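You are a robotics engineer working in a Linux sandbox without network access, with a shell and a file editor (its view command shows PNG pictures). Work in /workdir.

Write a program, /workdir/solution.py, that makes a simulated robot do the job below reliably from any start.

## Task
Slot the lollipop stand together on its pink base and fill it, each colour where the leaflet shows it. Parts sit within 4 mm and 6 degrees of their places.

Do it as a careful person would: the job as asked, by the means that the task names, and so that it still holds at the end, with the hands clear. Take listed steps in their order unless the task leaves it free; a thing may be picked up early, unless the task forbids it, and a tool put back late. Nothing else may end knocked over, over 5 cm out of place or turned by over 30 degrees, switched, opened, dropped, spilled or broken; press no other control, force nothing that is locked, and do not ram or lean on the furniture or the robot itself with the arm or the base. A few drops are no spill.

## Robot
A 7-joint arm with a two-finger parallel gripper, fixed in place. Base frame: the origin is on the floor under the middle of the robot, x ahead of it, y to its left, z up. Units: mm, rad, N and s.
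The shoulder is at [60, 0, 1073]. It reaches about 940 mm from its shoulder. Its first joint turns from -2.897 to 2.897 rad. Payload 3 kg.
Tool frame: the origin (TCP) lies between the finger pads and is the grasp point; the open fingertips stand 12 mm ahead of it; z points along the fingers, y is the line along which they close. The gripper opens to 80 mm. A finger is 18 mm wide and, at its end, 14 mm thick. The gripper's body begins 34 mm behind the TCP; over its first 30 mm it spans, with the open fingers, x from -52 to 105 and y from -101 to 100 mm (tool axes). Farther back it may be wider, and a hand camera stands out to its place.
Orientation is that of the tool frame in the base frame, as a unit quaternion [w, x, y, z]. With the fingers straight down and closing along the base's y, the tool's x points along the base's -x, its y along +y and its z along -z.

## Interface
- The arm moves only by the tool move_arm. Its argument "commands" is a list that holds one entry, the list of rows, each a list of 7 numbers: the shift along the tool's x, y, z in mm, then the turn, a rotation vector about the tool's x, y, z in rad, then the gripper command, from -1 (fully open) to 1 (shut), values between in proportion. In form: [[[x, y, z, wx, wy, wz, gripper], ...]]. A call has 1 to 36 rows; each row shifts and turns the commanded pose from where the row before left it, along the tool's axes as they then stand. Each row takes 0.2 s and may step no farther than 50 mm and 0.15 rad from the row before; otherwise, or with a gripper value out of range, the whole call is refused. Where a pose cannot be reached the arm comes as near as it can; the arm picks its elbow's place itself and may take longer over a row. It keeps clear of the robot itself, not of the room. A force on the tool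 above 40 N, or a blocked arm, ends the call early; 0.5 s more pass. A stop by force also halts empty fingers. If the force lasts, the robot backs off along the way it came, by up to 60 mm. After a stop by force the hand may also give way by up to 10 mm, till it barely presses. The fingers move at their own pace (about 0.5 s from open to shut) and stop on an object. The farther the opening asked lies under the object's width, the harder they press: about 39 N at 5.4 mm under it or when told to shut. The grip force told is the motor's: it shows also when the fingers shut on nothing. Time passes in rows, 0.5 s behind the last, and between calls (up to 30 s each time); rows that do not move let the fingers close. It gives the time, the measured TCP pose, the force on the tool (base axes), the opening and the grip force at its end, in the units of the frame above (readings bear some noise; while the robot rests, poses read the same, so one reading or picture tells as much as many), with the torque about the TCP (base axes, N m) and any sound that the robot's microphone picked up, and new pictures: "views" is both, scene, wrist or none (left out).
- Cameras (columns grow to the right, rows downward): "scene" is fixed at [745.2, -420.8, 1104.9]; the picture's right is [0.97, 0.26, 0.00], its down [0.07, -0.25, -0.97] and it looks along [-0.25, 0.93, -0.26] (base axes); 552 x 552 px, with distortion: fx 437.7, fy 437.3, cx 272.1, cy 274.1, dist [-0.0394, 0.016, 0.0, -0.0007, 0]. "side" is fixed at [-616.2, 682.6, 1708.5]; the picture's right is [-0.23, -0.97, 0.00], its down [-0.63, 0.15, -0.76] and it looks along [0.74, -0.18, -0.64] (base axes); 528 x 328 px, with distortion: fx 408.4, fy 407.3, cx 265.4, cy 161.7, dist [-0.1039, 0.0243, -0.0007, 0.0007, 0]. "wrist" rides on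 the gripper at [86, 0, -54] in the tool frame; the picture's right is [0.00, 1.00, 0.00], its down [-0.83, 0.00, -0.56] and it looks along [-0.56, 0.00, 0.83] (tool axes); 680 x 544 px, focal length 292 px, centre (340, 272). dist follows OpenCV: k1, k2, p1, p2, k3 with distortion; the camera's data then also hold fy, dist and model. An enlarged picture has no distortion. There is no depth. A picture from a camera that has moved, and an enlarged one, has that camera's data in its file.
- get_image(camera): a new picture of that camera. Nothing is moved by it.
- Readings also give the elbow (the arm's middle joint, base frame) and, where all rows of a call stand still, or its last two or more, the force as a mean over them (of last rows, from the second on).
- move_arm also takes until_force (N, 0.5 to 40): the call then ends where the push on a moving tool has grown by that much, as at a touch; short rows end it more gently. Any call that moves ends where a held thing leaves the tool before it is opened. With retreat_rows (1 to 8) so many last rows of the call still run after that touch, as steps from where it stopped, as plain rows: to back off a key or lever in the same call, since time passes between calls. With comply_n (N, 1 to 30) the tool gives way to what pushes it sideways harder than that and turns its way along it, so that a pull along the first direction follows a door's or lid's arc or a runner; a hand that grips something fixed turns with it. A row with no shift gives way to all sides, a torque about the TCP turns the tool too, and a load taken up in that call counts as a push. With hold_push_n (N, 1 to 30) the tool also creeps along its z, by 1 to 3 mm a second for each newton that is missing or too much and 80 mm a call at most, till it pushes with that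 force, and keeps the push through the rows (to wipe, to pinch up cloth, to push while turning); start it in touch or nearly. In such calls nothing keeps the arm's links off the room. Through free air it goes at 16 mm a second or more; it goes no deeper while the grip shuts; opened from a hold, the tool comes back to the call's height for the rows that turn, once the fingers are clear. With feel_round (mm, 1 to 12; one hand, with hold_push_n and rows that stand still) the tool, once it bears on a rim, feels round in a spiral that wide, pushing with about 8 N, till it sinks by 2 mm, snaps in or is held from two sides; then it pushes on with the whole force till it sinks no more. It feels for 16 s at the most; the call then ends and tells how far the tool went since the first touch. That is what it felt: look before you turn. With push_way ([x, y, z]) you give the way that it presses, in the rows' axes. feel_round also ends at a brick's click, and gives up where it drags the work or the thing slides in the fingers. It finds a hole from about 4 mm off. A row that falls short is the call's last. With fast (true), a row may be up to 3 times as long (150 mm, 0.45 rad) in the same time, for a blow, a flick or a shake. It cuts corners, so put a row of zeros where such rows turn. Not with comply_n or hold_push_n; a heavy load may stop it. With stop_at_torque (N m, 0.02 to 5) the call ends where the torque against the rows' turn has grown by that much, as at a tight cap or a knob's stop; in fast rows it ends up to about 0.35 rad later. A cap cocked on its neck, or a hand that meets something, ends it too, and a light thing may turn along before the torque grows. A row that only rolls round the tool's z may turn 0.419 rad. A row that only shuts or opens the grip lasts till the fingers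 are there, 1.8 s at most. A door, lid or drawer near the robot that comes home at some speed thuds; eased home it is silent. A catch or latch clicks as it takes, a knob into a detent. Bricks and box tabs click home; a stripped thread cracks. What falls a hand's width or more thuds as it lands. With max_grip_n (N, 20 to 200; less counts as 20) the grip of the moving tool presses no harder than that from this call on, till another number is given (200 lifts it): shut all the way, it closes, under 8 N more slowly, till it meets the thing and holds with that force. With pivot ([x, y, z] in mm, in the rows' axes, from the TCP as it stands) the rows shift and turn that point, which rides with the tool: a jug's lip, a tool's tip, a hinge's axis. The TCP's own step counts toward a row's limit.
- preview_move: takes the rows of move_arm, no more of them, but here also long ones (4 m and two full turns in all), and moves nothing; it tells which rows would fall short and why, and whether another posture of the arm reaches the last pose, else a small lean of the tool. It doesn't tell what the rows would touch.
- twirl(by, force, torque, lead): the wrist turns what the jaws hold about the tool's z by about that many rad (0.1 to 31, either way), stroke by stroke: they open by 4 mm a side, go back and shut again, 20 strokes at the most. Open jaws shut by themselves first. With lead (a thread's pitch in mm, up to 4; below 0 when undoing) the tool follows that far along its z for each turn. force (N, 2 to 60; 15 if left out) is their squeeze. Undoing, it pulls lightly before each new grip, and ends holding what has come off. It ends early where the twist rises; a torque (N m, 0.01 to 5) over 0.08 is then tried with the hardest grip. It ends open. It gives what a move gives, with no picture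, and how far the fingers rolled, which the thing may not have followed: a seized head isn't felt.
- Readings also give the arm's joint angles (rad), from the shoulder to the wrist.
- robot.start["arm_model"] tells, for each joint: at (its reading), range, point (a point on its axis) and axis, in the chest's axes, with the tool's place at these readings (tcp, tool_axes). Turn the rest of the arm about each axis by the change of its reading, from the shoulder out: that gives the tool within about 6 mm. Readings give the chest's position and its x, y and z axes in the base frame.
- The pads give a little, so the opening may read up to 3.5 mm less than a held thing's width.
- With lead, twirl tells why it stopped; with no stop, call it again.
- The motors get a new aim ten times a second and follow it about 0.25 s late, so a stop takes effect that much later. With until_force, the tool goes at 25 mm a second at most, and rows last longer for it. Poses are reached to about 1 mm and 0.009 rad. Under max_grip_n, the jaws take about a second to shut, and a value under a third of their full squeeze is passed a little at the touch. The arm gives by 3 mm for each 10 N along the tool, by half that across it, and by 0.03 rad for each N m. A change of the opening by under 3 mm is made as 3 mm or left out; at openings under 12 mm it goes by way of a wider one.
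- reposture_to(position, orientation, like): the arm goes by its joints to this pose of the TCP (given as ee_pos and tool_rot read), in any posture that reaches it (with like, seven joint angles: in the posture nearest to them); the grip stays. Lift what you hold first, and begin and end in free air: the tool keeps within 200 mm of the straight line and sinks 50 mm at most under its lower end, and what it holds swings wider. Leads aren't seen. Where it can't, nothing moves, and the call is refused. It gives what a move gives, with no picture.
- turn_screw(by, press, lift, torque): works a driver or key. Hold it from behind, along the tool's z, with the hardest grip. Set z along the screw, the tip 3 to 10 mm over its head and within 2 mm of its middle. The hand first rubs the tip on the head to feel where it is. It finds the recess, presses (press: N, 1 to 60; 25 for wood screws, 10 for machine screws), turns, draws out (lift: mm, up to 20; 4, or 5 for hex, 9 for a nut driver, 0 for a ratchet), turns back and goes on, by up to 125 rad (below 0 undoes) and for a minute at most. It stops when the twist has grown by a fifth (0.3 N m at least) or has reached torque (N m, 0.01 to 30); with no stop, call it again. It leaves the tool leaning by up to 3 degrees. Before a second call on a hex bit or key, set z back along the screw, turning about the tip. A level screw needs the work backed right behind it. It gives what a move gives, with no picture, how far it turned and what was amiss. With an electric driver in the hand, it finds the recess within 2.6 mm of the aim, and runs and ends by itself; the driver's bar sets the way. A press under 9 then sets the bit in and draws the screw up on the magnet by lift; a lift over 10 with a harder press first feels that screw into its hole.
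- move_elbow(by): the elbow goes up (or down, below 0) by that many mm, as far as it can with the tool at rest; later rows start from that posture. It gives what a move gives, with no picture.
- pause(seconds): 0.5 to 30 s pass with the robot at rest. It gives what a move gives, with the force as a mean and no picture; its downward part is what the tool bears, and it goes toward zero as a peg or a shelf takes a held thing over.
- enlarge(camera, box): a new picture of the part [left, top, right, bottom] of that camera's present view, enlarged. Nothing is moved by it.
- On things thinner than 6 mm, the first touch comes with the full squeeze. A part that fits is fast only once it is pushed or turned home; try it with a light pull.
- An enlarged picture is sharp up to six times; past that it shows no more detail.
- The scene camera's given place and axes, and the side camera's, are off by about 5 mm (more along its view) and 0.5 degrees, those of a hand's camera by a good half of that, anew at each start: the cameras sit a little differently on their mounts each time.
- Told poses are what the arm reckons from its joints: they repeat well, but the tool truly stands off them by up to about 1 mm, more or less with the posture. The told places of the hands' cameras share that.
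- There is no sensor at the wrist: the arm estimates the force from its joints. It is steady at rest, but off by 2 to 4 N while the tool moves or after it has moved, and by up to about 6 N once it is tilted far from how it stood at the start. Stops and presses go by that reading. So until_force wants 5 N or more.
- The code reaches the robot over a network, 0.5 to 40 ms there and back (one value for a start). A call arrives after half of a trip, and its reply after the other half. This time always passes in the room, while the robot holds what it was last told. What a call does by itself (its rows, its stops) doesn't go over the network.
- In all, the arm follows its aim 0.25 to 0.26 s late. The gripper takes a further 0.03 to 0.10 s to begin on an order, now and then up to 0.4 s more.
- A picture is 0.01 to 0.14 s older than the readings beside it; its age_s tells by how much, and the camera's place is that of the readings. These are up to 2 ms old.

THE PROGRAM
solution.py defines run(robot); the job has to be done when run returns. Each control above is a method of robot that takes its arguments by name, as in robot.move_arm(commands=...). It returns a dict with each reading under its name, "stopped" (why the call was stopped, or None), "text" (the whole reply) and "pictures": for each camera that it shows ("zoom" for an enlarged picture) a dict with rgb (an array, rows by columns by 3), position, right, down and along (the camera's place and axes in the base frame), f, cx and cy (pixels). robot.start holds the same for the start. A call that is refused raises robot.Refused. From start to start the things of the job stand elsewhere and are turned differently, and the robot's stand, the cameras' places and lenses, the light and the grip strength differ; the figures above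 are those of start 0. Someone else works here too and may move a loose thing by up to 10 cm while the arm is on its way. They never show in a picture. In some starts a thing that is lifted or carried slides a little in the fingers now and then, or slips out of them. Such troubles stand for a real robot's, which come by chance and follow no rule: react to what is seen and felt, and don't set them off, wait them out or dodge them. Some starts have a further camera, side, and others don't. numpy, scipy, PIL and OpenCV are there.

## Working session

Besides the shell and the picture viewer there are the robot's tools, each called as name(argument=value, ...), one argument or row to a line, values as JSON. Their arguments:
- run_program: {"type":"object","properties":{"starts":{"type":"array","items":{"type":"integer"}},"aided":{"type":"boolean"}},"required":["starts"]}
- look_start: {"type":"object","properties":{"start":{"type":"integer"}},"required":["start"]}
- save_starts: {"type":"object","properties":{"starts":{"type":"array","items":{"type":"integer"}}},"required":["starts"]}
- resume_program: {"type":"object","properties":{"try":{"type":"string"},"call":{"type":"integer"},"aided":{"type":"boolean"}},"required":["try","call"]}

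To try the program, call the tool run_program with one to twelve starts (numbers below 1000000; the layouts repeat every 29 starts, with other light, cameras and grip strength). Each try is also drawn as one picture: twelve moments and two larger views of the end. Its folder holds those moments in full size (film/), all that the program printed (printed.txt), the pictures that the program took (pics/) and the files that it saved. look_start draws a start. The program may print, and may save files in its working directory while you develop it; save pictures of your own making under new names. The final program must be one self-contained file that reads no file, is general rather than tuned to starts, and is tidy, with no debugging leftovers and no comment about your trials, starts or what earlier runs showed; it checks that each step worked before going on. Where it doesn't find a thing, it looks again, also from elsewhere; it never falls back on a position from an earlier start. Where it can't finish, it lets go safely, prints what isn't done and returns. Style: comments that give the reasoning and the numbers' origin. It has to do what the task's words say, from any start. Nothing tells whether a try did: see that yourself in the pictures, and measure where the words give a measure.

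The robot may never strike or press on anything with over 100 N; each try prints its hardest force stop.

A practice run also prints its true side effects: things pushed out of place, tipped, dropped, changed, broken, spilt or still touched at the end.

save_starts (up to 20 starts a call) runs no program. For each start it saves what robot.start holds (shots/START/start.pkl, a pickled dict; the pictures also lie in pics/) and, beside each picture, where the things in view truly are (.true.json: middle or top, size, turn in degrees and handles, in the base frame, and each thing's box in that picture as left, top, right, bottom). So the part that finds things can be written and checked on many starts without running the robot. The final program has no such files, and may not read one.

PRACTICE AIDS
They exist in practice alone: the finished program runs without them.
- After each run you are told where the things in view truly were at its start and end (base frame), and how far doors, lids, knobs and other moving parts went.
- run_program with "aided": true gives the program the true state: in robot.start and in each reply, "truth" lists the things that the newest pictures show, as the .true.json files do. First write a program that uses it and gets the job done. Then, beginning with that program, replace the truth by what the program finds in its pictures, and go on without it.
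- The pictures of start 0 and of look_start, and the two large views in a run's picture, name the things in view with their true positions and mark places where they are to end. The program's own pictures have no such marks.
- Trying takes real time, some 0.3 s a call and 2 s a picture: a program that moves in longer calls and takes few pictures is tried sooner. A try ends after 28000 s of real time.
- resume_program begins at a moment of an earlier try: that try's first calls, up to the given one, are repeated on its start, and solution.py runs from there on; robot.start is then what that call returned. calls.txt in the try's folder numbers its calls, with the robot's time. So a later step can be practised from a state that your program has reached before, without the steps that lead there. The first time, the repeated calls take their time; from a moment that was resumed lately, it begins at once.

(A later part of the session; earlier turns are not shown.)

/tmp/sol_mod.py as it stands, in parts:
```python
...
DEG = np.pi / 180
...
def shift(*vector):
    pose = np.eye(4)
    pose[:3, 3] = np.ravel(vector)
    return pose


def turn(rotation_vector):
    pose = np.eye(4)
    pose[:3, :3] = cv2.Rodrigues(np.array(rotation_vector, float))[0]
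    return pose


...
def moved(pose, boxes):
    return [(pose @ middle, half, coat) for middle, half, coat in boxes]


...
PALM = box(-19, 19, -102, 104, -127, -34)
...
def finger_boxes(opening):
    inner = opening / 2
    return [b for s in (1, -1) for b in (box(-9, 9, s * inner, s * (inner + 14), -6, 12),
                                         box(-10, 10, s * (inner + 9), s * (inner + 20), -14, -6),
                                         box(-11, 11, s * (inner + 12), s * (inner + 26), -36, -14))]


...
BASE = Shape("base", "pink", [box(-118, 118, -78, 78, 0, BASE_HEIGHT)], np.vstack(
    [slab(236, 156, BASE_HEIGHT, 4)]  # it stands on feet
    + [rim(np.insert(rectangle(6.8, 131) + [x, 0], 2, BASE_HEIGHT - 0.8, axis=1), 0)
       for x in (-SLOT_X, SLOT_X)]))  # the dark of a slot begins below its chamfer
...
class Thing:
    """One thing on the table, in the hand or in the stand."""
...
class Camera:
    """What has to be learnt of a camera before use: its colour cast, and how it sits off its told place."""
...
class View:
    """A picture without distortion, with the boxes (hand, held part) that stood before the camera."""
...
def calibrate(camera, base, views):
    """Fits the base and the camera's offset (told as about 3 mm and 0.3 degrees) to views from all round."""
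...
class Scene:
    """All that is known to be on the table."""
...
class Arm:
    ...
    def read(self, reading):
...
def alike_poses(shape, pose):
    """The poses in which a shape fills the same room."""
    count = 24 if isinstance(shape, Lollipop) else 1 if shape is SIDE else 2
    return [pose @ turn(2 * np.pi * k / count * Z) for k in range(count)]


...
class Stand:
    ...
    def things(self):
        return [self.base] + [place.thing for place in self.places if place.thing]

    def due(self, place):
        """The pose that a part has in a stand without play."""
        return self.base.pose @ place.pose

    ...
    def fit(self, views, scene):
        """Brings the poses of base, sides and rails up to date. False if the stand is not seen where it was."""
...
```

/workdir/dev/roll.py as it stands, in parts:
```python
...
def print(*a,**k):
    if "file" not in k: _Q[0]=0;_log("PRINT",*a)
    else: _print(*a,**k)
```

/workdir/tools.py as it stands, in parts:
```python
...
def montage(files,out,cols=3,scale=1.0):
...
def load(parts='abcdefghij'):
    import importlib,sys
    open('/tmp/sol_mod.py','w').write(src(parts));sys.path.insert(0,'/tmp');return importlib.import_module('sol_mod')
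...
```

View /workdir/runs/053_start4014/film.png

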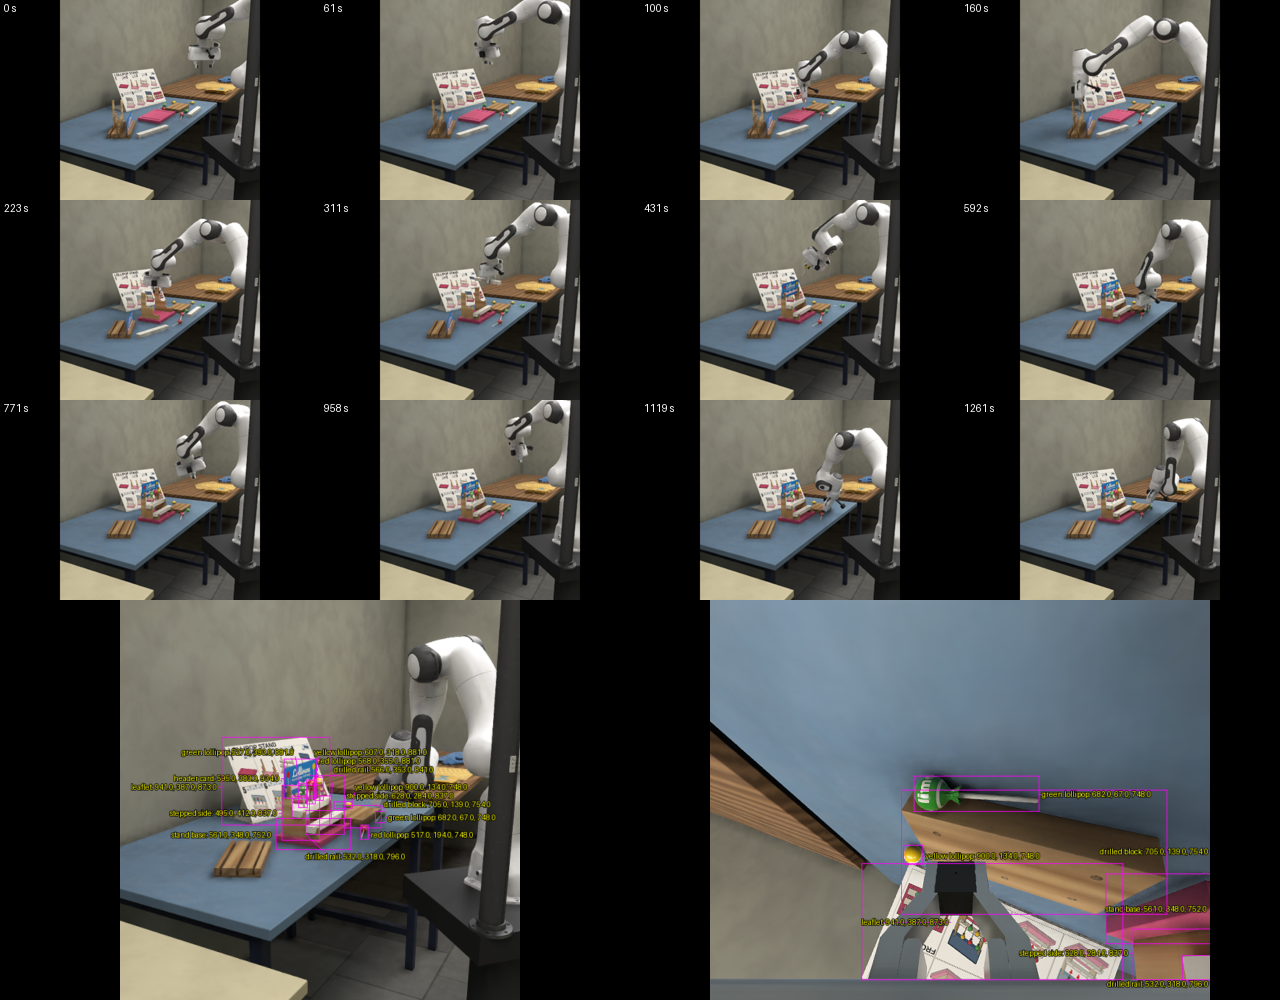

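```bash
cd /workdir; cat tools.py; cat dev/overlay.py; grep -v -E "move_arm$|get_image$|enlarge$" runs/053_start4014/calls.txt | head -20
```

```text
import pickle,json,glob,numpy as np
def truth(s):
    th={}
    for f in sorted(glob.glob(f'/workdir/shots/{s}/pics/*.true.json')):
        for t in json.load(open(f))['things']:
            th[(t['name'],tuple(t.get('centre',t.get('top',[]))))]=t
    return [t for k,t in sorted(th.items())]
def start(s):
    return pickle.load(open(f'/workdir/shots/{s}/start.pkl','rb'))
def montage(files,out,cols=3,scale=1.0):
    import cv2
    ims=[cv2.imread(f) if isinstance(f,str) else f for f in files]
    ims=[cv2.resize(i,None,fx=scale,fy=scale,interpolation=cv2.INTER_AREA if scale<1 else cv2.INTER_CUBIC) if scale!=1 else i for i in ims]
    h=max(i.shape[0] for i in ims);w=max(i.shape[1] for i in ims)
    cols=min(cols,len(ims))
    W=np.zeros((h*((len(ims)+cols-1)//cols),w*cols,3),np.uint8)
    for k,i in enumerate(ims): W[(k//cols)*h:(k//cols)*h+i.shape[0],(k%cols)*w:(k%cols)*w+i.shape[1]]=i
    cv2.imwrite(out,W)
def proj(P,X):
    d=np.asarray(X,float)-P['position'];z=d@P['along']
    return np.stack([P['cx']+P['f']*(d@P['right'])/z,P['cy']+P['f']*(d@P['down'])/z],-1)
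def rectify(P,o,a,b,ra,rb,k,grid=10):
    import cv2
    A,B=np.meshgrid(np.arange(ra[0],ra[1],1/k),np.arange(rb[1],rb[0],-1/k))
    uv=(proj(P,o+A[...,None]*a+B[...,None]*b)-.5).astype(np.float32)
    im=cv2.remap(P['rgb'][...,::-1].copy(),uv[...,0],uv[...,1],cv2.INTER_CUBIC)
    if grid:
        ov=im.copy()
        for x in range(int(np.ceil(ra[0]/grid))*grid,int(ra[1]),grid):
            u=int(round((x-ra[0])*k));cv2.line(ov,(u,0),(u,im.shape[0]),(255,0,0),1)
            if x%(2*grid)==0:
                for t in(im,ov):cv2.putText(t,str(x),(u-8,10),0,.35,(0,255,255),1)
        for y in range(int(np.ceil(rb[0]/grid))*grid,int(rb[1]),grid):
            v=int(round((rb[1]-y)*k));cv2.line(ov,(0,v),(im.shape[1],v),(255,0,0),1)
            if y%(2*grid)==0:
                for t in(im,ov):cv2.putText(t,str(y),(0,v+3),0,.35,(0,255,255),1)
        im=cv2.addWeighted(im,.75,ov,.25,0)
    return im
def ld(f): return pickle.load(open(f,'rb'))
def src(parts='abcde'):
    return ''.join(open(f).read() for f in sorted(glob.glob('/workdir/src/*.py')) if f.split('/')[-1][0] in parts)
def load(parts='abcdefghij'):
    import importlib,sys
    open('/tmp/sol_mod.py','w').write(src(parts));sys.path.insert(0,'/tmp');return importlib.import_module('sol_mod')
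def overlay(M,view,things,scale=1):
    import cv2
    im=cv2.resize(np.ascontiguousarray(view.raw[...,::-1]),None,fx=scale,fy=scale,interpolation=cv2.INTER_CUBIC)
    for t in things:
        s=M.Sighting(view,t.shape,t.pose,M.boxes_of(things,[t]))
        for p,o in zip(s.pixels,s.on_outline): cv2.circle(im,tuple(np.int32(((p+.5)*scale-.5)*16)),14,(0,0,0) if o else (255,0,255),-1,cv2.LINE_AA,4)
    return im
def run_dir(s): return sorted(glob.glob(f'/workdir/runs/*_start{s}'))[-1] if '_' not in str(s) else f'/workdir/runs/{s}'
def logged(M,s,n):
    import cv2
    D=ld(f'{run_dir(s)}/v{n:03d}.pkl');cam=M.Camera();cam.gains,cam.offset=D['gains'],D['offset']
    v=M.View(dict(D['pic'],rgb=cv2.imdecode(D['png'],1)),cam,M.moved(D['tool'],[M.PALM]+M.finger_boxes(D['opening'])))
    sh={x.name:x for x in [M.BASE,M.SIDE,M.RAIL,M.CARD,M.HOLDER,M.BLOCK,M.LEAFLET,*M.LOLLIPOPS.values()]}
    th=[M.Thing(sh[a],p) for a,p,h in D['things']];D['held']=next((t for t,x in zip(th,D['things']) if x[2]),None)
    return v,th,D
def job_from(M,s,n):
    v,th,D=logged(M,s,n)
    class R: start=globals()['start'](0);Refused=Exception
    j=M.Job(R);j.scene.things=th;j.scene.table_height=D['h'];j.scene.table_outline=D['outline']
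    j.arm.posture=D['posture'];j.arm.tool=j.arm.aim=D['tool'];j.arm.camera=v.camera;j.arm.opening=D['opening']
    j.stand=M.Stand(j.base,(['green','red','yellow'],['red','yellow','green']))
    for p in j.stand.places:
        for t in j.scene.all(p.shape):
            if M.norm(t.middle-M.Thing(p.shape,j.stand.due(p)).middle)<10 and t is not D['held']: p.thing=t
    if D['held']: j.held=D['held'];j.hold=M.inv(D['tool'])@j.held.pose
    return j,v,D
def lib_job(M,s):
    D=ld('/workdir/dev/scenes.pkl')[s]
    class R: start=globals()['start'](0);Refused=Exception
    sh={x.name:x for x in [M.BASE,M.SIDE,M.RAIL,M.CARD,M.HOLDER,M.BLOCK,M.LEAFLET,*M.LOLLIPOPS.values()]}
    j=M.Job(R);j.scene.things=[M.Thing(sh[a],p) for a,p in D['things']];j.scene.table_height=D['h'];j.scene.table_outline=D['outline']
    j.stand=M.Stand(j.base,(['green','red','yellow'],['red','yellow','green']));return j


# ======== DEV OVERLAY ========
import pickle,time,traceback
np.set_printoptions(precision=1,suppress=True,linewidth=220)
_L=open('log.txt','w');_J=[None];_N=[0];_TR=[[]];_T=[0];_C=[0]
def _log(*a): print('%5.0f c%-3d'%(_T[0],_C[0]),*a,file=_L,flush=True)
def _wrap(cls,name,before=None,after=None):
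    f=getattr(cls,name)
    def g(self,*a,**k):
        if before: before(self,*a,**k)
        r=f(self,*a,**k)
        if after: after(self,r,*a,**k)
        return r
    setattr(cls,name,g)
class _Rob:
    def __init__(s,r): s.r=r;s.start=r.start;s.Refused=r.Refused
    def __getattr__(s,n):
        def g(**k):
            _C[0]+=1
            try: r=getattr(s.r,n)(**k)
            except s.Refused as e: _log('REFUSED',n,e);raise
            _T[0]=r.get('time_s',_T[0])
            if r.get('truth') and r.get('pictures'): _TR[0]=r['truth']
            ex={a:b for a,b in r.items() if a not in('stopped','text','time_s','ee_pos','tool_rot','force','ft_torque','opening','grip_force','joint angles','elbow','chest position','chest axes','pictures','truth','age_s') and 'mean' not in a and 'joints allow' not in a and a not in('taken','stops so far') and not a.startswith('stopped') and 'times; it' not in a}
            if r.get('stopped') or ex: _log('   !',n,(r.get('stopped') or '').replace('the force on the tool changed by as much as was asked','TOUCH').split('; the commanded')[0][:150],ex,r.get('force'),r.get('opening'))
            return r
        return g
_CEN={'base':[0,0,12],'side':[0,0,87.5],'rail':[0,0,11],'card':[0,0,46],'panel holder':[0,0,13],'drilled block':[0,0,14],'leaflet':[0,96,133]}
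def _err(t):
    c=carry(t.pose,_CEN.get(t.shape.name,[0,0,-31.8]))
    e=[(c-x['centre'],x['tilt']) for x in _TR[0] if t.shape.name in x['name']]
    return min(e,key=lambda v:norm(v[0])) if e else ''
def _saw(self,v,pic):
    j=_J[0];_N[0]+=1;v.n=_N[0]
    pickle.dump(dict(pic={k:x for k,x in pic.items() if k!='rgb'},png=cv2.imencode('.png',pic['rgb'])[1],tool=self.tool,opening=self.opening,posture=self.posture,gains=self.camera.gains,offset=self.camera.offset,
      things=[(t.shape.name,t.pose,t is j.held) for t in j.scene.things],h=j.scene.table_height,outline=j.scene.table_outline,truth=_TR[0]),open('v%03d.pkl'%v.n,'wb'))
_wrap(Arm,'view_of',after=_saw)
_wrap(Arm,'read',lambda s,r:setattr(s,'force',np.array(r['force'])))
_ft=fit_things;_Q=[0]
def fit_things(things,views,*a,**k):
    f=_ft(things,views,*a,**k)
    if not _Q[0]: _log('    fit',things[0].shape.name[:6],len(things),'v',[v.n for v in views],'sup %.2f col %.2f n %d'%(f.support,f.colour,f.samples),'d',Thing(things[0].shape,f.pose).middle-things[0].middle,turn_of(f.pose@inv(things[0].pose))/DEG,'err',*_err(Thing(things[0].shape,f.pose)))
    return f
def _q(v):
    def g(*a,**k): _Q[0]=v
    return g
def _fm(s,r,v): _Q[0]=0;_log('found',len(s.things),'missing',s.missing(),'cpu %.0f'%time.process_time())
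_wrap(Scene,'find_missing',_q(1),_fm)
_wrap(Job,'survey',after=lambda s,r:_log('gains',s.arm.camera.gains*10,'cam',s.arm.camera.offset[:3,3],'table %.1f'%s.scene.table_height,[p.name[0] for p in s.stand.places[5:]]))
_wrap(Job,'take',lambda s,t,p:_log('TAKE',t.shape.name,t.pose[:3,3],'cost %.1f gap %d rise %d'%(p.cost,p.gap,p.rise),'z',p.tool[:3,2]*10,'cpu %.0f'%time.process_time()))
_wrap(Job,'seat',lambda s,p:_log('SEAT',p.name))
_wrap(Job,'release',lambda s,*a:_log('RELEASE',s.arm.force))
_wrap(Job,'lay_elsewhere',lambda s,t,*a:_log('LAY',t.shape.name),lambda s,r,*a:_log('laid',r))
_wrap(Job,'straighten_side',lambda s,p:_log('STRAIGHTEN',p.name))
_wrap(Job,'straighten_lollipop',lambda s,p:_log('TOUCHUP',p.name,s.stand.lean(p),_err(p.thing)[1:]),lambda s,r,p:_log('TOUCHED',s.stand.lean(p),_err(p.thing)[1:]))
_wrap(Planner,'pushing',after=lambda s,r,t:_log('PUSH',t.shape.name,t.pose[:3,3],'cost %.1f'%r[0].cost,r[1]))
_wrap(Job,'look_again',lambda s,*a:_log('LOOK AGAIN'))
_wrap(Job,'hover',after=lambda s,g,p,h:_log('  hover',h,*(s.misfit(s.goal_of(p))@s.base.pose[:3,:3]),'F',s.arm.force))
_wrap(Job,'lower',after=lambda s,r,p,*a:_log('  lower',*(s.misfit(s.goal_of(p))@s.base.pose[:3,:3]),'F',s.arm.force@s.base.pose[:3,:3]))
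def _sf(s,f,views,sc):
    _log('    stand v',[v.n for v in views],'share %.2f n %d'%(_LF[0].share,_LF[0].samples),'d',(s.base.pose-s.rest)[:3,3]@s.rest[:3,:3],*[f"{p.name[0]}{(p.thing.middle-Thing(p.shape,s.due(p)).middle)@s.rest[:3,:3]}t{(_err(p.thing) or '??')[1]}" for p in s.places[:4] if p.thing])
_LF=[None];_wrap(Fit,'__init__',after=lambda s,*a:_LF.__setitem__(0,s))
_wrap(Stand,'fit',after=_sf)
_wrap(Arm,'reposture',lambda s,q:np.abs(s.posture-q).max()>.7 and _log('   repost',(s.posture-q)*10,q*10))
_H=[None]
def _fh0(s,v,**k): _Q[0]=1;_H[0]=(s.hold,time.process_time());_FL.clear()
def _fh1(s,r,v,**k):
    _Q[0]=0;f=next((f for f in _FL if f.pose is s.held.pose),_FL[0])
    if not r: _log('    HELD NOT SEEN')
    _log('    held',s.held.shape.name[:6],'v',_N[0],'sup %.2f first %.2f/%d'%(f.support,_FL[0].support,len(_FL)),'slid',(s.hold@inv(_H[0][0]))[:3,3],turn_of(s.hold@inv(_H[0][0]))/DEG,'err',*_err(s.held),'op',s.arm.opening)
_FL=[];_wrap(Fit,'__init__',after=lambda s,*a:_FL.append(s))
_wrap(Job,'fit_held',_fh0,_fh1)
_wrap(Stand,'sits',after=lambda s,r,p,*a:r or _log('  NOT SITTING',p.name))
_wrap(Job,'inspect',lambda s:_log('INSPECT'))
_print=print
def print(*a,**k):
    if 'file' not in k: _Q[0]=0;_log('PRINT',*a)
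    _print(*a,**k)
_wrap(Job,'__init__',after=lambda s,*a:_J.__setitem__(0,s))
_run=run
def run(robot):
    try: _run(_Rob(robot))
    except Exception as e: _log(traceback.format_exc());print('CRASH',repr(e)[:200])
    finally:
        _log('END',[(t['name'].split()[0][:3],t['tilt']) for t in _TR[0] if t.get('centre',[0,0,0])[2]>790 and any(k in t['name'] for k in('lolli','rail','side','header'))])
        print('t',_T[0],'calls',_C[0],'pics',_N[0],'cpu %.0f'%time.process_time())
24 30.1 s reposture_to
41 80.5 s reposture_to
64 123.7 s reposture_to
81 147.4 s reposture_to
83 151.3 s reposture_to
113 192.5 s reposture_to
128 212.7 s reposture_to
148 240.8 s pause
154 249.8 s reposture_to
167 270.5 s reposture_to
183 292.5 s reposture_to
217 343.0 s reposture_to
232 367.3 s reposture_to
253 398.6 s reposture_to
275 436.1 s reposture_to
308 471.9 s reposture_to
311 476.8 s reposture_to
333 501.0 s reposture_to
349 521.8 s reposture_to
353 528.1 s reposture_to
```

```bash
cd /workdir && python3 - <<'E'
from tools import *
import cv2
fs=sorted(glob.glob('runs/053_start4014/pics/*_wrist.json'))
low=[]
for f in fs:
    j=json.load(open(f)); n=int(f.split('/')[-1].split('_')[0])
    if n>380 and j['position'][2]<930: low.append((n,f)); print(n,np.round(j['position']),np.round(j['along'],2))
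E
```

```text
381 [736. -34. 904.] [ 0.03  0.02 -1.  ]
401 [464. 305. 913.] [ 0.58  0.79 -0.17]
405 [464. 304. 893.] [ 0.58  0.79 -0.17]
419 [619. 139. 899.] [-0.01 -0.13 -0.99]
436 [522.  92. 886.] [ 0.46  0.32 -0.83]
438 [521.  92. 847.] [ 0.46  0.32 -0.83]
462 [530.  87. 886.] [ 0.46  0.32 -0.83]
464 [527.  88. 847.] [ 0.46  0.31 -0.83]
487 [531.  84. 886.] [ 0.46  0.32 -0.83]
489 [530.  83. 847.] [ 0.46  0.31 -0.83]
513 [678. 178. 886.] [-0.46 -0.32 -0.83]
515 [677. 180. 845.] [-0.45 -0.33 -0.83]
545 [671. 182. 886.] [-0.4  -0.4  -0.83]
547 [672. 182. 845.] [-0.4  -0.4  -0.83]
575 [556. 172. 886.] [ 0.4  -0.4  -0.83]
577 [556. 173. 845.] [ 0.39 -0.4  -0.83]
599 [560. 168. 886.] [ 0.4  -0.4  -0.83]
601 [561. 168. 845.] [ 0.4  -0.4  -0.83]
623 [568.  46. 885.] [ 0.4   0.4  -0.83]
625 [568.  46. 846.] [ 0.4   0.4  -0.83]
651 [572.  44. 886.] [ 0.4   0.39 -0.83]
653 [569.  44. 846.] [ 0.4   0.39 -0.83]
680 [700. 161. 885.] [-0.4  -0.4  -0.83]
682 [701. 161. 846.] [-0.4  -0.4  -0.83]
705 [535.  29. 837.] [ 0.74  0.4  -0.54]
707 [551.  31. 802.] [ 0.75  0.38 -0.54]
731 [540.  27. 837.] [ 0.74  0.4  -0.54]
733 [557.  28. 802.] [ 0.75  0.38 -0.54]
763 [545.  22. 837.] [ 0.74  0.4  -0.54]
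765 [562.  24. 802.] [ 0.75  0.37 -0.54]
789 [552.  15. 837.] [ 0.74  0.4  -0.54]
791 [569.  16. 802.] [ 0.75  0.38 -0.54]
812 [558.  12. 837.] [ 0.74  0.39 -0.54]
814 [574.  14. 802.] [ 0.75  0.37 -0.54]
```

```bash
cd /workdir && python3 - <<'E'
from tools import *
montage([f'runs/053_start4014/pics/{n}_wrist.png' for n in (419,438,464,515,577,625,707,765,814)],'v/m.png',3,0.7)
E
python3 - <<'E'
import re
L=open('/workdir/runs/053_start4014/calls.txt').read().split('\n')
print('\n'.join(L[385:412]))
E
cat src/c_shapes.py | sed -n 75,260p
```

```text
386 566.5 s move_arm
387 566.5 s get_image
388 568.9 s move_arm
389 571.2 s move_arm
390 571.2 s get_image
391 582.3 s move_arm
392 584.4 s move_arm
393 585.9 s move_arm
394 585.9 s get_image
395 588.3 s move_arm
396 588.3 s get_image
397 589.9 s move_arm
398 591.7 s move_arm
399 592.6 s move_arm
400 594.1 s move_arm
401 595.4 s move_arm
402 597.8 s move_arm
403 600.1 s move_arm
404 601.6 s move_arm
405 601.6 s get_image
406 604.0 s move_arm
407 606.3 s move_arm
408 606.3 s get_image
409 608.7 s move_arm
410 611.0 s move_arm
411 612.3 s reposture_to
412 612.3 s get_image
    """A shape whose feet go into the stand, and find their way from play off.

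    snags are the heights above their place at which the feet can meet something instead, from the first to the last.
    sag is about how far it can slide down in the fingers and still be held: it is carried that much higher.
    """

    def __init__(self, *shape, feet, snags, play, sag):
        super().__init__(*shape)
        self.feet, self.play, self.sag = np.array(feet, float), play, sag
        self.entry, self.home = snags[0], 0.56 * snags[-1]  # below home it is past the last snag


class Lollipop(Part):
    PROFILE = ([(18 - down, down, -1) for down in (9, 10.3, 11.6, 13)]  # radius, way down from the ball's middle, slope
               + [(0.44 * down - 3, down, 0.44) for down in (17, 19, 21)]
               + [(STICK_RADIUS, down, 0) for down in np.linspace(STICK_START + 4, STICK_END - 4, 9)])

    def __init__(self, colour):
        super().__init__(colour + " lollipop", colour, [
            box(0, 0, 0, 0, 0, 0, BALL_RADIUS), box(0, 0, 0, 0, -18, -18, 7),
            box(0, 0, 0, 0, STICK_RADIUS - STICK_END, -STICK_START, STICK_RADIUS)],
            feet=[-STICK_END * Z], snags=[HOLE_DEPTH], play=2, sag=10)
        self.balls = balls_in(self.boxes, 3)
        self.inside = 9 * unit(np.array(list(itertools.product((-1, 0, 1), repeat=3))))

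    def outline(self, eye):
        """The limbs of the ball, of the wrapper's neck and of the stick, the frill's rim and the stick's end."""
        across = unit(np.cross(Z, eye))
        around = np.arange(0, 360, 9)[:, None] * DEG
        lean = BALL_RADIUS / norm(eye)
        ring = np.cos(around) * across + np.sin(around) * np.cross(unit(eye), across)
        normals = np.sqrt(max(0, 1 - lean ** 2)) * ring + lean * unit(eye)
        rows = [np.r_[BALL_RADIUS * n, unit(np.cross(n, eye)), n] for n in normals if n[2] > -0.45]
        for (radius, down, flare), s in itertools.product(self.PROFILE, (1, -1)):
            facing = (radius - flare * (eye[2] + down)) / max(norm(eye[:2]), 1)  # where the eye's ray grazes the cone
            if abs(facing) < 0.6:
                spoke = facing * np.cross(across, Z) + s * np.sqrt(1 - facing ** 2) * across
                rows.append(np.r_[radius * spoke - down * Z, unit(Z - flare * spoke), unit(spoke + flare * Z)])
        height = unit(eye + STICK_START * Z)[2]
        if abs(height) < 0.35:  # the crimped rim makes a clean line only when it is seen nearly edge on
            for angle in np.array([-55, -45, -35, -25, 25, 35, 45, 55]) * DEG:
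                spoke = np.cos(angle) * np.copysign(1, height) * np.cross(across, Z) + np.sin(angle) * across
                rows.append(np.r_[FRILL_RADIUS * spoke - STICK_START * Z, np.cross(Z, spoke), -Z])
        end = (STICK_RADIUS - STICK_END) * Z
        beyond = -unit(np.cross(eye - end, across))
        for angle in np.linspace(-0.6, 0.6, 7):
            n = np.cos(angle) * beyond + np.sin(angle) * across
            rows.append(np.r_[end + STICK_RADIUS * n, unit(np.cross(n, eye - end)), n])
        places, directions, normals = np.split(np.array(rows), 3, axis=1)
        rays = unit(eye - places)
        behind_ball = (norm(np.cross(places, rays), axis=1) < BALL_RADIUS + 1) & ((places * rays).sum(1) < -5)
        return places[~behind_ball], directions[~behind_ball], normals[~behind_ball]


BASE = Shape("base", "pink", [box(-118, 118, -78, 78, 0, BASE_HEIGHT)], np.vstack(
    [slab(236, 156, BASE_HEIGHT, 4)]  # it stands on feet
    + [rim(np.insert(rectangle(6.8, 131) + [x, 0], 2, BASE_HEIGHT - 0.8, axis=1), 0)
       for x in (-SLOT_X, SLOT_X)]))  # the dark of a slot begins below its chamfer
SIDE = Part("side", "wood", [
    box(-65, 65, -3, 3, 0, 40), box(-65, -57.5, -3, 3, 30, 50), box(-26.5, -10, -3, 3, 30, 50),
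    box(-18, 65, -3, 3, 30, 85), box(-18, -9.5, -3, 3, 75, 95), box(21.5, 40, -3, 3, 75, 95),
    box(32, 65, -3, 3, 75, 150), box(32, 46, -3, 3, 140, 175), box(50, 65, -3, 3, 140, 175)], prism([
        (-65, 0), (65, 0), (65, 175), (51.7, 175), (50, 172), (50, 150), (46, 150), (46, 172), (44.3, 175), (32, 175),
        (32, 95), (23, 95), (21.5, 92.5), (21.5, 85), (-9.5, 85), (-9.5, 92.5), (-11, 95), (-18, 95), (-18, 50),
        (-25, 50), (-26.5, 47.5), (-26.5, 40), (-57.5, 40), (-57.5, 47.5), (-59, 50), (-65, 50)], 6),
    feet=[-65 * X, 65 * X], snags=[SLOT_DEPTH], play=1.5, sag=20)
RAIL = Part("rail", "white", [box(-108, 108, -15, 15, 0, RAIL_HEIGHT)], np.vstack(
    [prism(notched(RAIL_HEIGHT, 3.5, RAIL_NOTCH), RAIL_WIDTH)]
    + [rim(np.array([3.9 * level(a) + [x, 0, RAIL_HEIGHT] for a in np.arange(0, 360, 30) * DEG]), 45 * DEG)
       for x in HOLE_XS]),
    feet=[-SLOT_X * X, SLOT_X * X], snags=[LIP_HEIGHT + RAIL_NOTCH, RAIL_NOTCH], play=1, sag=5)
CARD = Part("card", "blue", [box(-108, 108, -1.5, 1.5, 0, CARD_HEIGHT)],
            prism(notched(CARD_HEIGHT, 3.7, CARD_NOTCH, 4), CARD_THICKNESS), 0.65,
            feet=[-SLOT_X * X, SLOT_X * X], snags=[SIDE_HEIGHT - FORK_FLOOR + CARD_NOTCH, CARD_NOTCH],
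            play=1, sag=15)
HOLDER = Shape("panel holder", "wood", [box(-115, 115, -62, 62, 0, HOLDER_HEIGHT)],
               slab(230, 124, HOLDER_HEIGHT), 0.9)
BLOCK = Shape("drilled block", "wood", [box(-90, 90, -55, 55, 0, 28)], slab(180, 110, 28))
LEAFLET = Shape("leaflet", "white", moved(SHEET, [box(-210, 210, 0, 4, 0, 297)]),
                (slab(420, 1, 297).reshape(-1, 3) @ SHEET[:3, :3].T).reshape(-1, 12) + np.pad(SHEET[:3, 3], (0, 9)))
LOLLIPOPS = {colour: Lollipop(colour) for colour in FLAVOURS}
KIT = {LEAFLET: 1, SIDE: 2, RAIL: 2, CARD: 1, **dict.fromkeys(LOLLIPOPS.values(), 2)}


class Thing:
    """One thing on the table, in the hand or in the stand."""

    def __init__(self, shape, pose):
        self.shape, self.pose = shape, pose

    @property
    def boxes(self):
        return moved(self.pose, self.shape.boxes)

    @property
    def middle(self):
        return carry(self.pose, self.shape.balls[:, :3].mean(0))


def rolled(pose, quarters):
    """A rail's pose, turned about its length by so many quarter turns."""
    return pose @ shift(RAIL_HEIGHT / 2 * Z) @ turn(quarters * np.pi / 2 * X) @ shift(-RAIL_HEIGHT / 2 * Z)


def quarters_over(thing):
    """By how many quarter turns a lying rail has rolled over."""
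    x, y, z = thing.pose[2, :3]
    return round(np.arctan2(y, z) / (np.pi / 2)) if thing.shape is RAIL and abs(x) < 0.8 else 0


def lying(thing, height):
    """The nearest pose in which a thing lies on a level surface: on its underside, or on ball and stick's end."""
    up = Z
    if isinstance(thing.shape, Lollipop):
        dip = np.arcsin((BALL_RADIUS - STICK_RADIUS) / (STICK_END - STICK_RADIUS))
        up, height = np.cos(dip) * level(heading(thing.pose[:3, 2])) + np.sin(dip) * Z, height + BALL_RADIUS
    return shift(*thing.pose[:2, 3], height) @ swing(thing.pose[:3, 2], up) @ shift(-thing.pose[:3, 3]) @ thing.pose


def on_end(rail, height):
    """The hand is too wide to roll a rail back at the table. Stood on end, it can be taken by the right faces."""
    return shift(*rail.pose[:2, 3], height + 108) @ turn(np.pi / 2 * Y)


def boxes_of(things, but=()):
    return [b for thing in things if thing not in but for b in thing.boxes]
```

View /workdir/v/m.png

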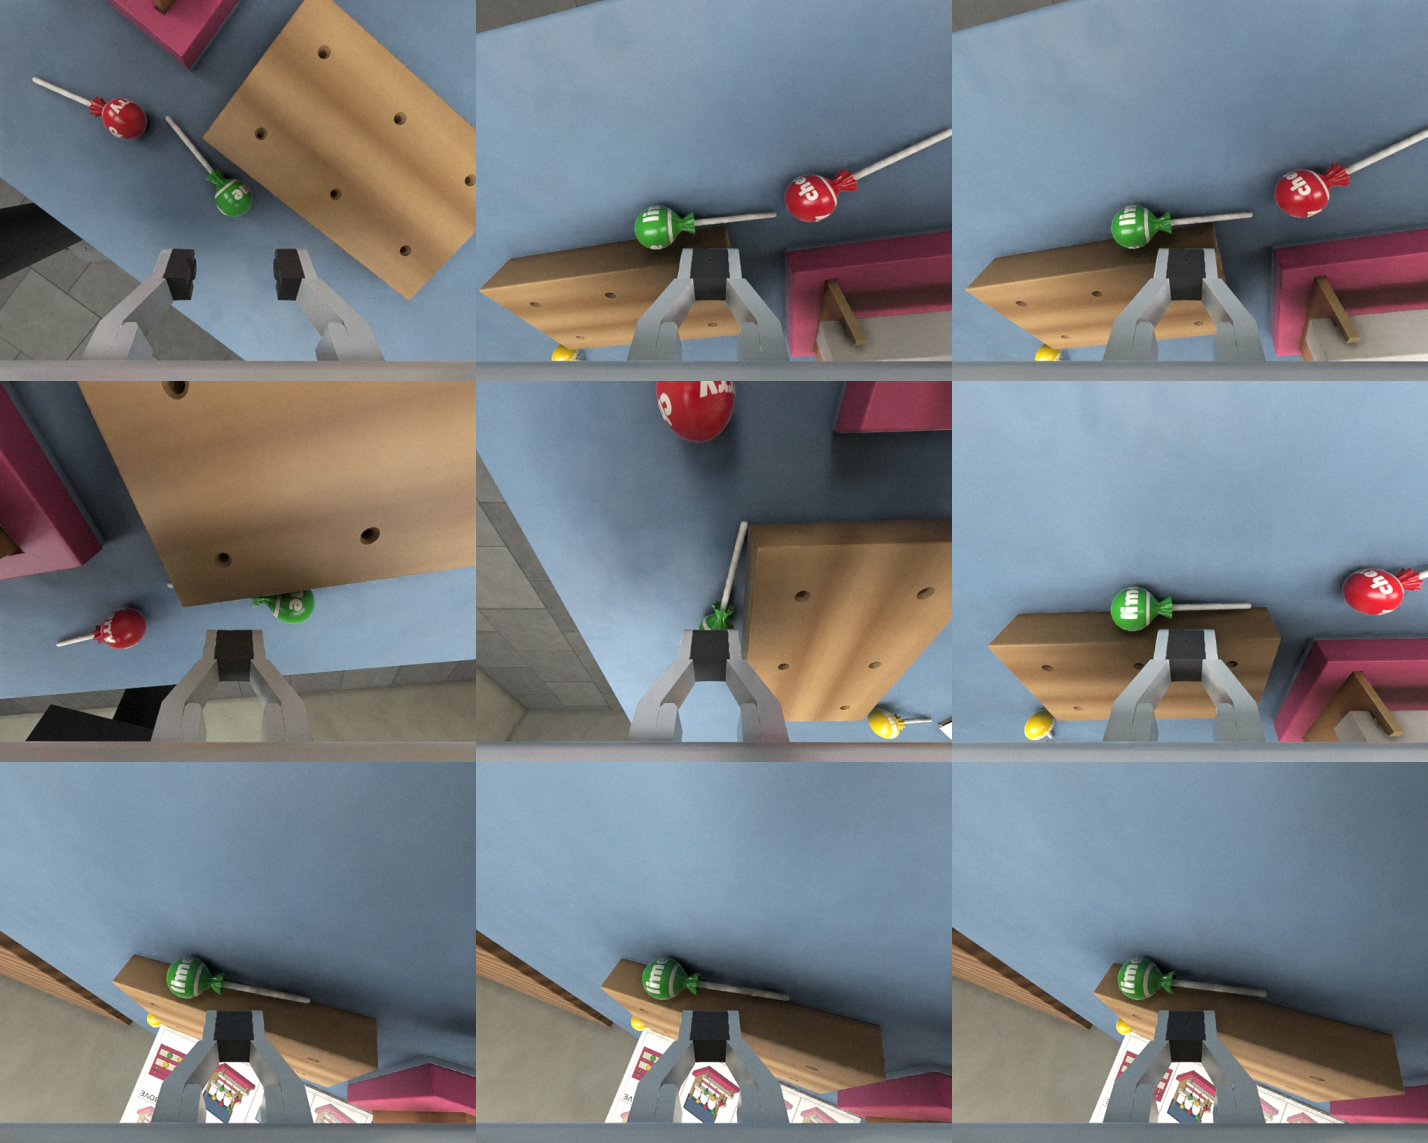

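```bash
cd /workdir && for f in $(grep -l "PUSH" runs/0[34]*/log.txt); do echo "== $f"; awk '/PUSH/{p=1} p&&(/PUSH/||/ ! /||/PRINT/){print substr($0,1,150)} /PRINT/{p=0}' $f; done | head -70; grep -n "BALL_RADIUS\b.*=\|FRILL_RADIUS.*=\|HOLDER_HEIGHT.*=\|SIDE_HEIGHT.*=\|SLOT_X.*=\|POST_X.*=" src/c_shapes.py | head
```

```text
== runs/033_start45/log.txt
  123 c65  PUSH red lollipop [514.2 382.9 755. ] cost 3.0 [53. 53.  0.]
  150 c74  PRINT Trying again: the red lollipop had to be pushed into the open
== runs/033_start51/log.txt
   33 c27  PUSH green lollipop [679.2 105.2 754.9] cost 8.0 [131.1  91.8   0. ]
   85 c38  PRINT Trying again: the green lollipop had to be pushed into the open
== runs/033_start91/log.txt
   95 c54  PUSH red lollipop [621.6 188.1 754.6] cost 3.1 [-94.6  -8.3   0. ]
  115 c63  PRINT Trying again: the red lollipop had to be pushed into the open
== runs/034_start104/log.txt
   96 c50  PUSH green lollipop [550.5 199.  753.4] cost 3.1 [ 23.2 -49.8   0. ]
  116 c61  PRINT Trying again: the green lollipop had to be pushed into the open
== runs/034_start44/log.txt
   95 c48  PUSH green lollipop [908.7 191.4 752.8] cost 1000.0 None
  134 c69     ! move_arm stopped in row 23: TOUCH {} [-0.1, -0.5, -0.9] 24.3
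  173 c94     ! move_arm stopped in row 22: TOUCH {} [0.1, -1.3, -0.2] 25.2
  221 c120    ! move_arm stopped in row 25: TOUCH {} [0.4, 0.9, 1.2] 25.2
  249 c136    ! move_arm stopped in row 21: TOUCH {} [0.1, 0.2, -1.3] 32.4
  255 c140 PRINT Trying again: the side has slid in the fingers
== runs/034_start80/log.txt
   37 c30  PUSH green lollipop [679.2 105.3 754.9] cost 7.1 [86.  60.2  0. ]
   88 c41  PRINT Trying again: the green lollipop had to be pushed into the open
== runs/040_start18/log.txt
   33 c27  PUSH rail [423.4 390.  741.1] cost 0.9 [-47.9  -2.7  16.2]
   72 c37  PRINT Trying again: the rail had to be pushed before it can be taken
   95 c50  PUSH rail [423.9 630.  741.3] cost 1.3 [-47.9   3.4  16.2]
  117 c62  PRINT Trying again: the rail had to be pushed before it can be taken
== runs/040_start3/log.txt
   33 c27  PUSH rail [503.4 333.1 741.1] cost 1000.0 None
   33 c27  PUSH rail [222.4 538.2 740.7] cost 0.9 [-36.7 -30.9  16.2]
   75 c38  PRINT Trying again: the rail had to be pushed before it can be taken
   92 c49  PUSH rail [503.4 333.1 741.1] cost 1000.0 None
   92 c49  PUSH rail [211.7 529.8 740.6] cost 1.1 [-36.5 -31.2  16.2]
  117 c63  PRINT Trying again: the rail had to be pushed before it can be taken
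== runs/041_start18/log.txt
   33 c27  PUSH 0.3330514893639592 50
   80 c37  PRINT Trying again: the rail pushed
  100 c49  PUSH 2.141754890400356 50
  123 c60  PRINT Trying again: the rail pushed
== runs/041_start3/log.txt
   33 c27  PUSH 1000.0 0.0
   33 c27  PRINT Not finished: enough.
== runs/043_start102/log.txt
  102 c55  PUSH green lollipop [908.4 191.9 753.1] cost 1000.0 None
  160 c80     ! move_arm stopped in row 23: TOUCH {} [-1.2, 0.6, 2.6] 24.8
  190 c97     ! move_arm stopped in row 9: the held thing left the tool {'heard': 'thud'} [0.8, 0.7, 1.2] 0.0
  190 c97  PRINT Trying again: the yellow lollipop has slipped out
== runs/043_start109/log.txt
   34 c26  PUSH green lollipop [679.2 105.8 754.7] cost 7.0 [86.  60.2  0. ]
   84 c37  PRINT Trying again: the green lollipop had to be pushed into the open
== runs/043_start120/log.txt
   98 c53  PUSH red lollipop [621.6 187.8 754.7] cost 3.7 [  2.6 -29.9   0. ]
  116 c61     ! move_arm stopped in row 9: TOUCH {} [0.1, -1.2, 0.9] 0.0
  119 c63  PRINT Trying again: the red lollipop had to be pushed into the open
== runs/043_start80/log.txt
   36 c30  PUSH green lollipop [679.2 105.1 754.6] cost 7.0 [86.  60.2  0. ]
   87 c41  PRINT Trying again: the green lollipop had to be pushed into the open
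== runs/046_start1019/log.txt
   96 c53  PUSH red lollipop [621.2 187.7 753.2] cost 3.7 [  2.6 -29.9   0. ]
  118 c63  PRINT Trying again: the red lollipop had to be pushed into the open
6:BASE_HEIGHT, SLOT_X, SLOT_DEPTH = 24.0, 92.0, 14.0
7:SIDE_HEIGHT, POST_X, POST_WIDTH, FORK_X, FORK_FLOOR = 175.0, 48.5, 33.0, 48.0, 150.0
12:BALL_RADIUS, FRILL_RADIUS, STICK_RADIUS, STICK_START, STICK_END = 13.6, 6.2, 1.97, 22.3, 77.5
13:GROOVE_YS, GROOVE_FLOOR, HOLDER_HEIGHT = (-44.0, 0.0, 44.0), 6.0, 26.0
145:    feet=[-SLOT_X * X, SLOT_X * X], snags=[LIP_HEIGHT + RAIL_NOTCH, RAIL_NOTCH], play=1, sag=5)
148:            feet=[-SLOT_X * X, SLOT_X * X], snags=[SIDE_HEIGHT - FORK_FLOOR + CARD_NOTCH, CARD_NOTCH],
```

View /workdir/runs/054_start4024/film.png

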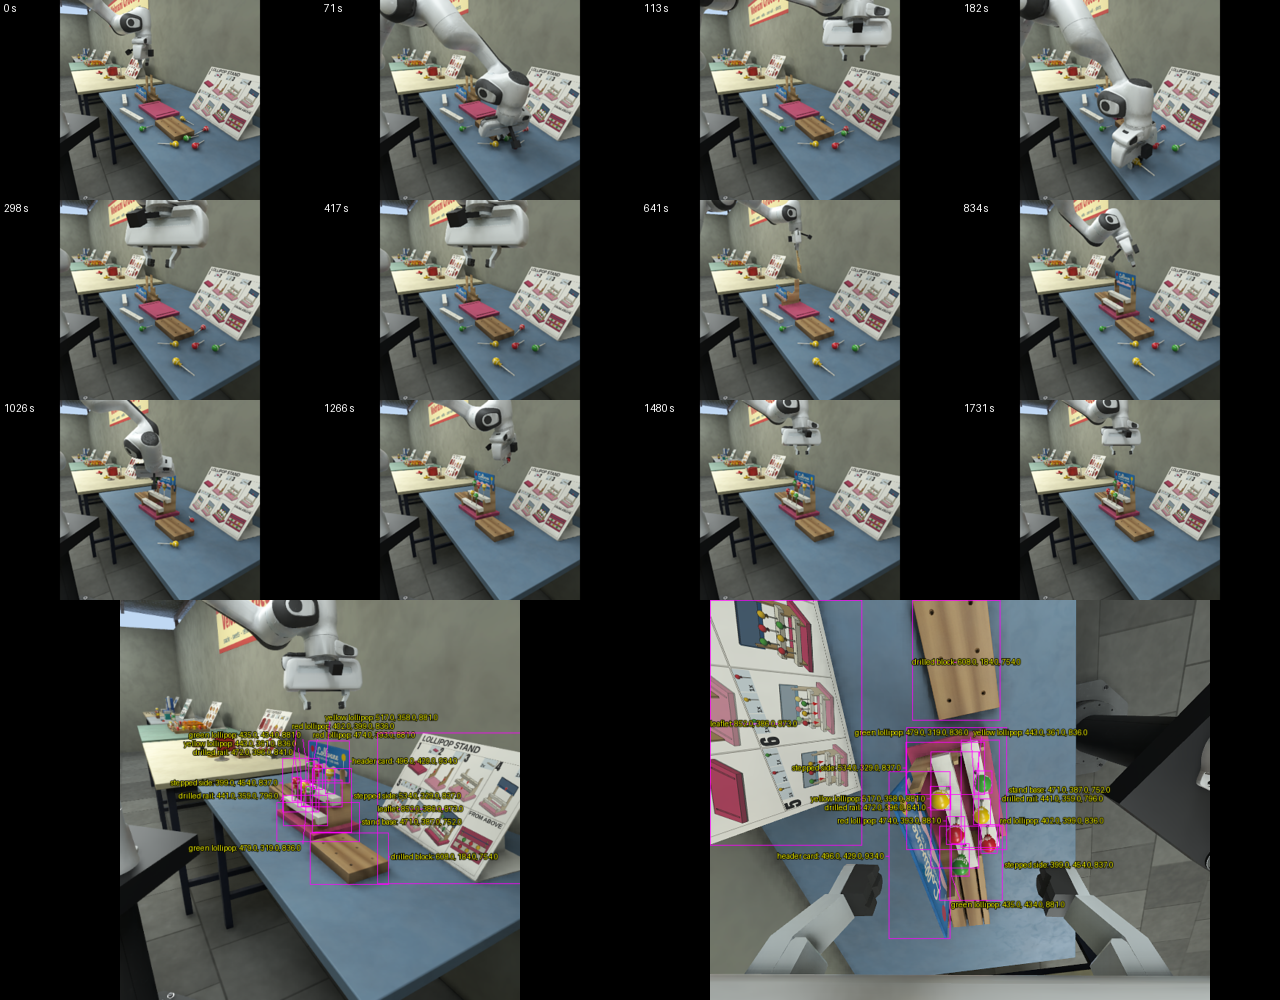

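```bash
cd /workdir && cat > dev/track.py <<'E'
import sys; sys.path.insert(0,'/workdir')
from tools import *
M=load()
from sol_mod import *
d='/workdir/runs/'+sys.argv[1]; b=np.array(sys.argv[2:5],float); card=np.array(sys.argv[5:7],float); n0,n1=map(int,sys.argv[7:9])
cam=Camera()
def view(f):
    P=json.load(open(f)); P['rgb']=cv2.imread(f[:-4]+'png')[...,::-1].copy()
    v=View(P,cam)
    c2t=np.eye(4); c2t[:3,3]=[86,0,-54]; c2t[:3,:3]=Rotation.from_matrix(np.c_[[0,1,0],[-.83,0,-.56],[-.56,0,.83]]).as_matrix()
    v.tool=v.told@inv(c2t)
    v.screens=moved(v.tool,[PALM,*finger_boxes(80)]); return v
num=lambda f:int(f.split('/')[-1].split('_')[0])
fs=sorted(glob.glob(d+'/pics/*_wrist.json'),key=num)
pose=max(alike_poses(BASE,shift(b[0],b[1],740)@turn(b[2]*DEG*Z)),key=lambda p:p[:2,1]@(card[:2]-b[:2]))
base=Thing(BASE,pose); vs=[view(f) for f in fs[2:10]]
for _ in range(2): f=calibrate(cam,base,vs); base.pose=f.pose
print(f.good,cam.offset.round(5).tolist())
st=Stand(base,(['green','red','yellow'],['red','yellow','green']))
sc=Scene(); sc.things=[base]; sc.table_height=740
for p in st.places[:5]: p.thing=Thing(p.shape,st.due(p)); sc.things.append(p.thing)
for f in fs:
    if n0<=num(f)<=n1:
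        v=view(f); ok=st.fit([v],sc)
        t=inv(st.rest)@v.tool
        if ok and norm(t[:2,3])<200: print(num(f),t[:3,3].round(),[round(p.thing.pose[:3,2]@base.pose[:3,0]/DEG,1).item() for p in st.places[:2]],end=' | ')
E
OMP_NUM_THREADS=1 python3 dev/track.py 054_start4024 471 387 -43 496 429 480 1200 | sed 's/\. */ /g' | cut -c1-5000; grep -n pause runs/054_start4024/calls.txt
```

```text
True [[0 99999, 0 00409, 0 00041, 0 17736], [-0 00409, 0 99997, -0 00604, -2 13586], [-0 00043, 0 00604, 0 99998, -6 10865], [0 0, 0 0, 0 0, 1 0]]
484 [ 29 5 220 ] [-0 4, 0 1] | 486 [ 29 6 125 ] [-0 6, 0 1] | 490 [ 29 6 105 ] [0 1, 0 0] | 495 [ 40 6 164 ] [0 2, 0 1] | 516 [-41 48 290 ] [-0 0, 0 0] | 518 [-41 47 256 ] [-0 0, 0 2] | 520 [-42 48 217 ] [0 0, 0 1] | 525 [-42 47 276 ] [-0 0, -0 1] | 551 [ 55 0 225 ] [0 1, 0 1] | 555 [ 56 -0 197 ] [-0 0, -0 0] | 560 [ 56 1 177 ] [-0 1, 0 0] | 567 [ 55 -29 225 ] [0 1, 0 0] | 596 [  0 0 225 ] [0 1, 0 1] | 601 [  1 -1 199 ] [0 1, 0 0] | 605 [  1 -1 179 ] [0 0, 0 2] | 612 [  0 -32 227 ] [0 0, 0 1] | 636 [-56 5 226 ] [0 1, 0 0] | 641 [-56 4 197 ] [0 1, 0 2] | 647 [-56 4 177 ] [0 2, 0 4] | 654 [-51 -31 221 ] [-0 0, 0 0] | 682 [ 57 -43 179 ] [-0 3, 0 0] | 686 [ 58 -43 152 ] [-0 5, 0 1] | 690 [ 58 -43 133 ] [-0 2, -0 0] | 697 [ 89 -59 178 ] [-0 0, 0 1] | 770 [ -2 -44 180 ] [-0 0, -3 5] | 776 [ -2 -45 176 ] [-1 6, -3 4] | 780 [ -4 -46 148 ] [-3 8, -3 7] | 784 [ -4 -45 148 ] [-1 4, -3 8] | 788 [ -4 -45 148 ] [-0 9, 0 3] | 793 [ -3 -43 128 ] [-3 0, -2 9] | 800 [-35 -87 151 ] [-4 0, 1 1] | 813 [-116 -57 364 ] [-1 2, -2 1] | 816 [-33 -28 363 ] [-3 5, -2 6] | 819 [ 49 -58 362 ] [-3 5, -3 6] | 850 [-58 -44 179 ] [-4 0, -3 4] | 854 [-59 -43 151 ] [0 2, -3 5] | 859 [-60 -43 131 ] [-3 5, -3 2] | 866 [-75 -79 174 ] [-4 1, -3 0] | 876 [-83 -9 363 ] [-1 5,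 -1 6] | 879 [  2 15 362 ] [-1 4, -1 3] | 884 [ 81 -20 363 ] [-1 4, -3 3] | 889 [ 54 10 238 ] [-4 4, -0 4] | 895 [ 55 10 238 ] [-4 3, -1 2] | 904 [-84 -9 364 ] [-3 6, -3 4] | 907 [  1 15 364 ] [-1 5, -3 3] | 912 [ 81 -20 363 ] [-1 3, -3 3] | 917 [ 54 13 238 ] [-3 4, -0 2] | 923 [ 54 13 239 ] [-3 7, -0 1] | 933 [-83 -8 363 ] [-3 4, -1 6] | 936 [  2 16 363 ] [-1 5, -3 3] | 940 [ 82 -20 363 ] [-1 8, -3 8] | 945 [ 53 13 238 ] [-4 1, 0 3] | 951 [ 53 14 238 ] [-3 5, -3 9] | 961 [-83 -8 363 ] [-3 4, -1 6] | 965 [  1 16 363 ] [-1 5, -3 3] | 969 [ 82 -20 363 ] [-1 4, -3 3] | 975 [ 53 14 238 ] [-4 3, 0 3] | 981 [ 53 13 238 ] [-4 0, 1 6] | 990 [-83 -9 363 ] [-3 5, -3 3] | 993 [  1 15 363 ] [-1 4, -3 2] | 997 [ 81 -20 363 ] [-1 2, -3 3] | 1002 [-58 -0 236 ] [-1 7, -1 6] | 1008 [-59 -1 236 ] [-3 0, -1 4] | 1013 [ 63 -74 187 ] [-3 5, -3 7] | 1019 [ 62 -73 187 ] [-0 5, -0 4] | 1032 [-86 -9 363 ] [-3 4, -3 3] | 1037 [ -2 15 363 ] [-3 4, -3 3] | 1041 [ 79 -19 363 ] [-1 5, -3 2] | 1046 [-59 -1 236 ] [-1 7, -2 4] | 1052 [-59 -1 236 ] [-3 1, -1 6] | 1061 [-84 -8 363 ] [-3 4, -3 2] | 1065 [  1 16 363 ] [-3 3, -3 3] | 1069 [ 81 -20 363 ] [-1 5, -3 2] | 1075 [-59 -0 236 ] [-1 7, -2 2] | 1081 [-59 -1 236 ] [-1 7, -2 2] | 1090 [-84 -9 364 ] [-3 4, -3 2] | 1094 [  0 16 363 ] [-1 4, -3 2] | 1098 [ 81 -19 363 ] [-1 6, -3 1] | 1103 [-60 -0 236 ] [-1 7, -2 3] | 1109 [-59 -0 236 ] [-1 6, -1 3] | 1118 [-83 -8 363 ] [-3 1, -3 1] | 1122 [  1 16 364 ] [-1 3, -3 1] | 1127 [ 81 -19 363 ] [-1 1, -3 1] | 
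334:334 623.9 s pause
```

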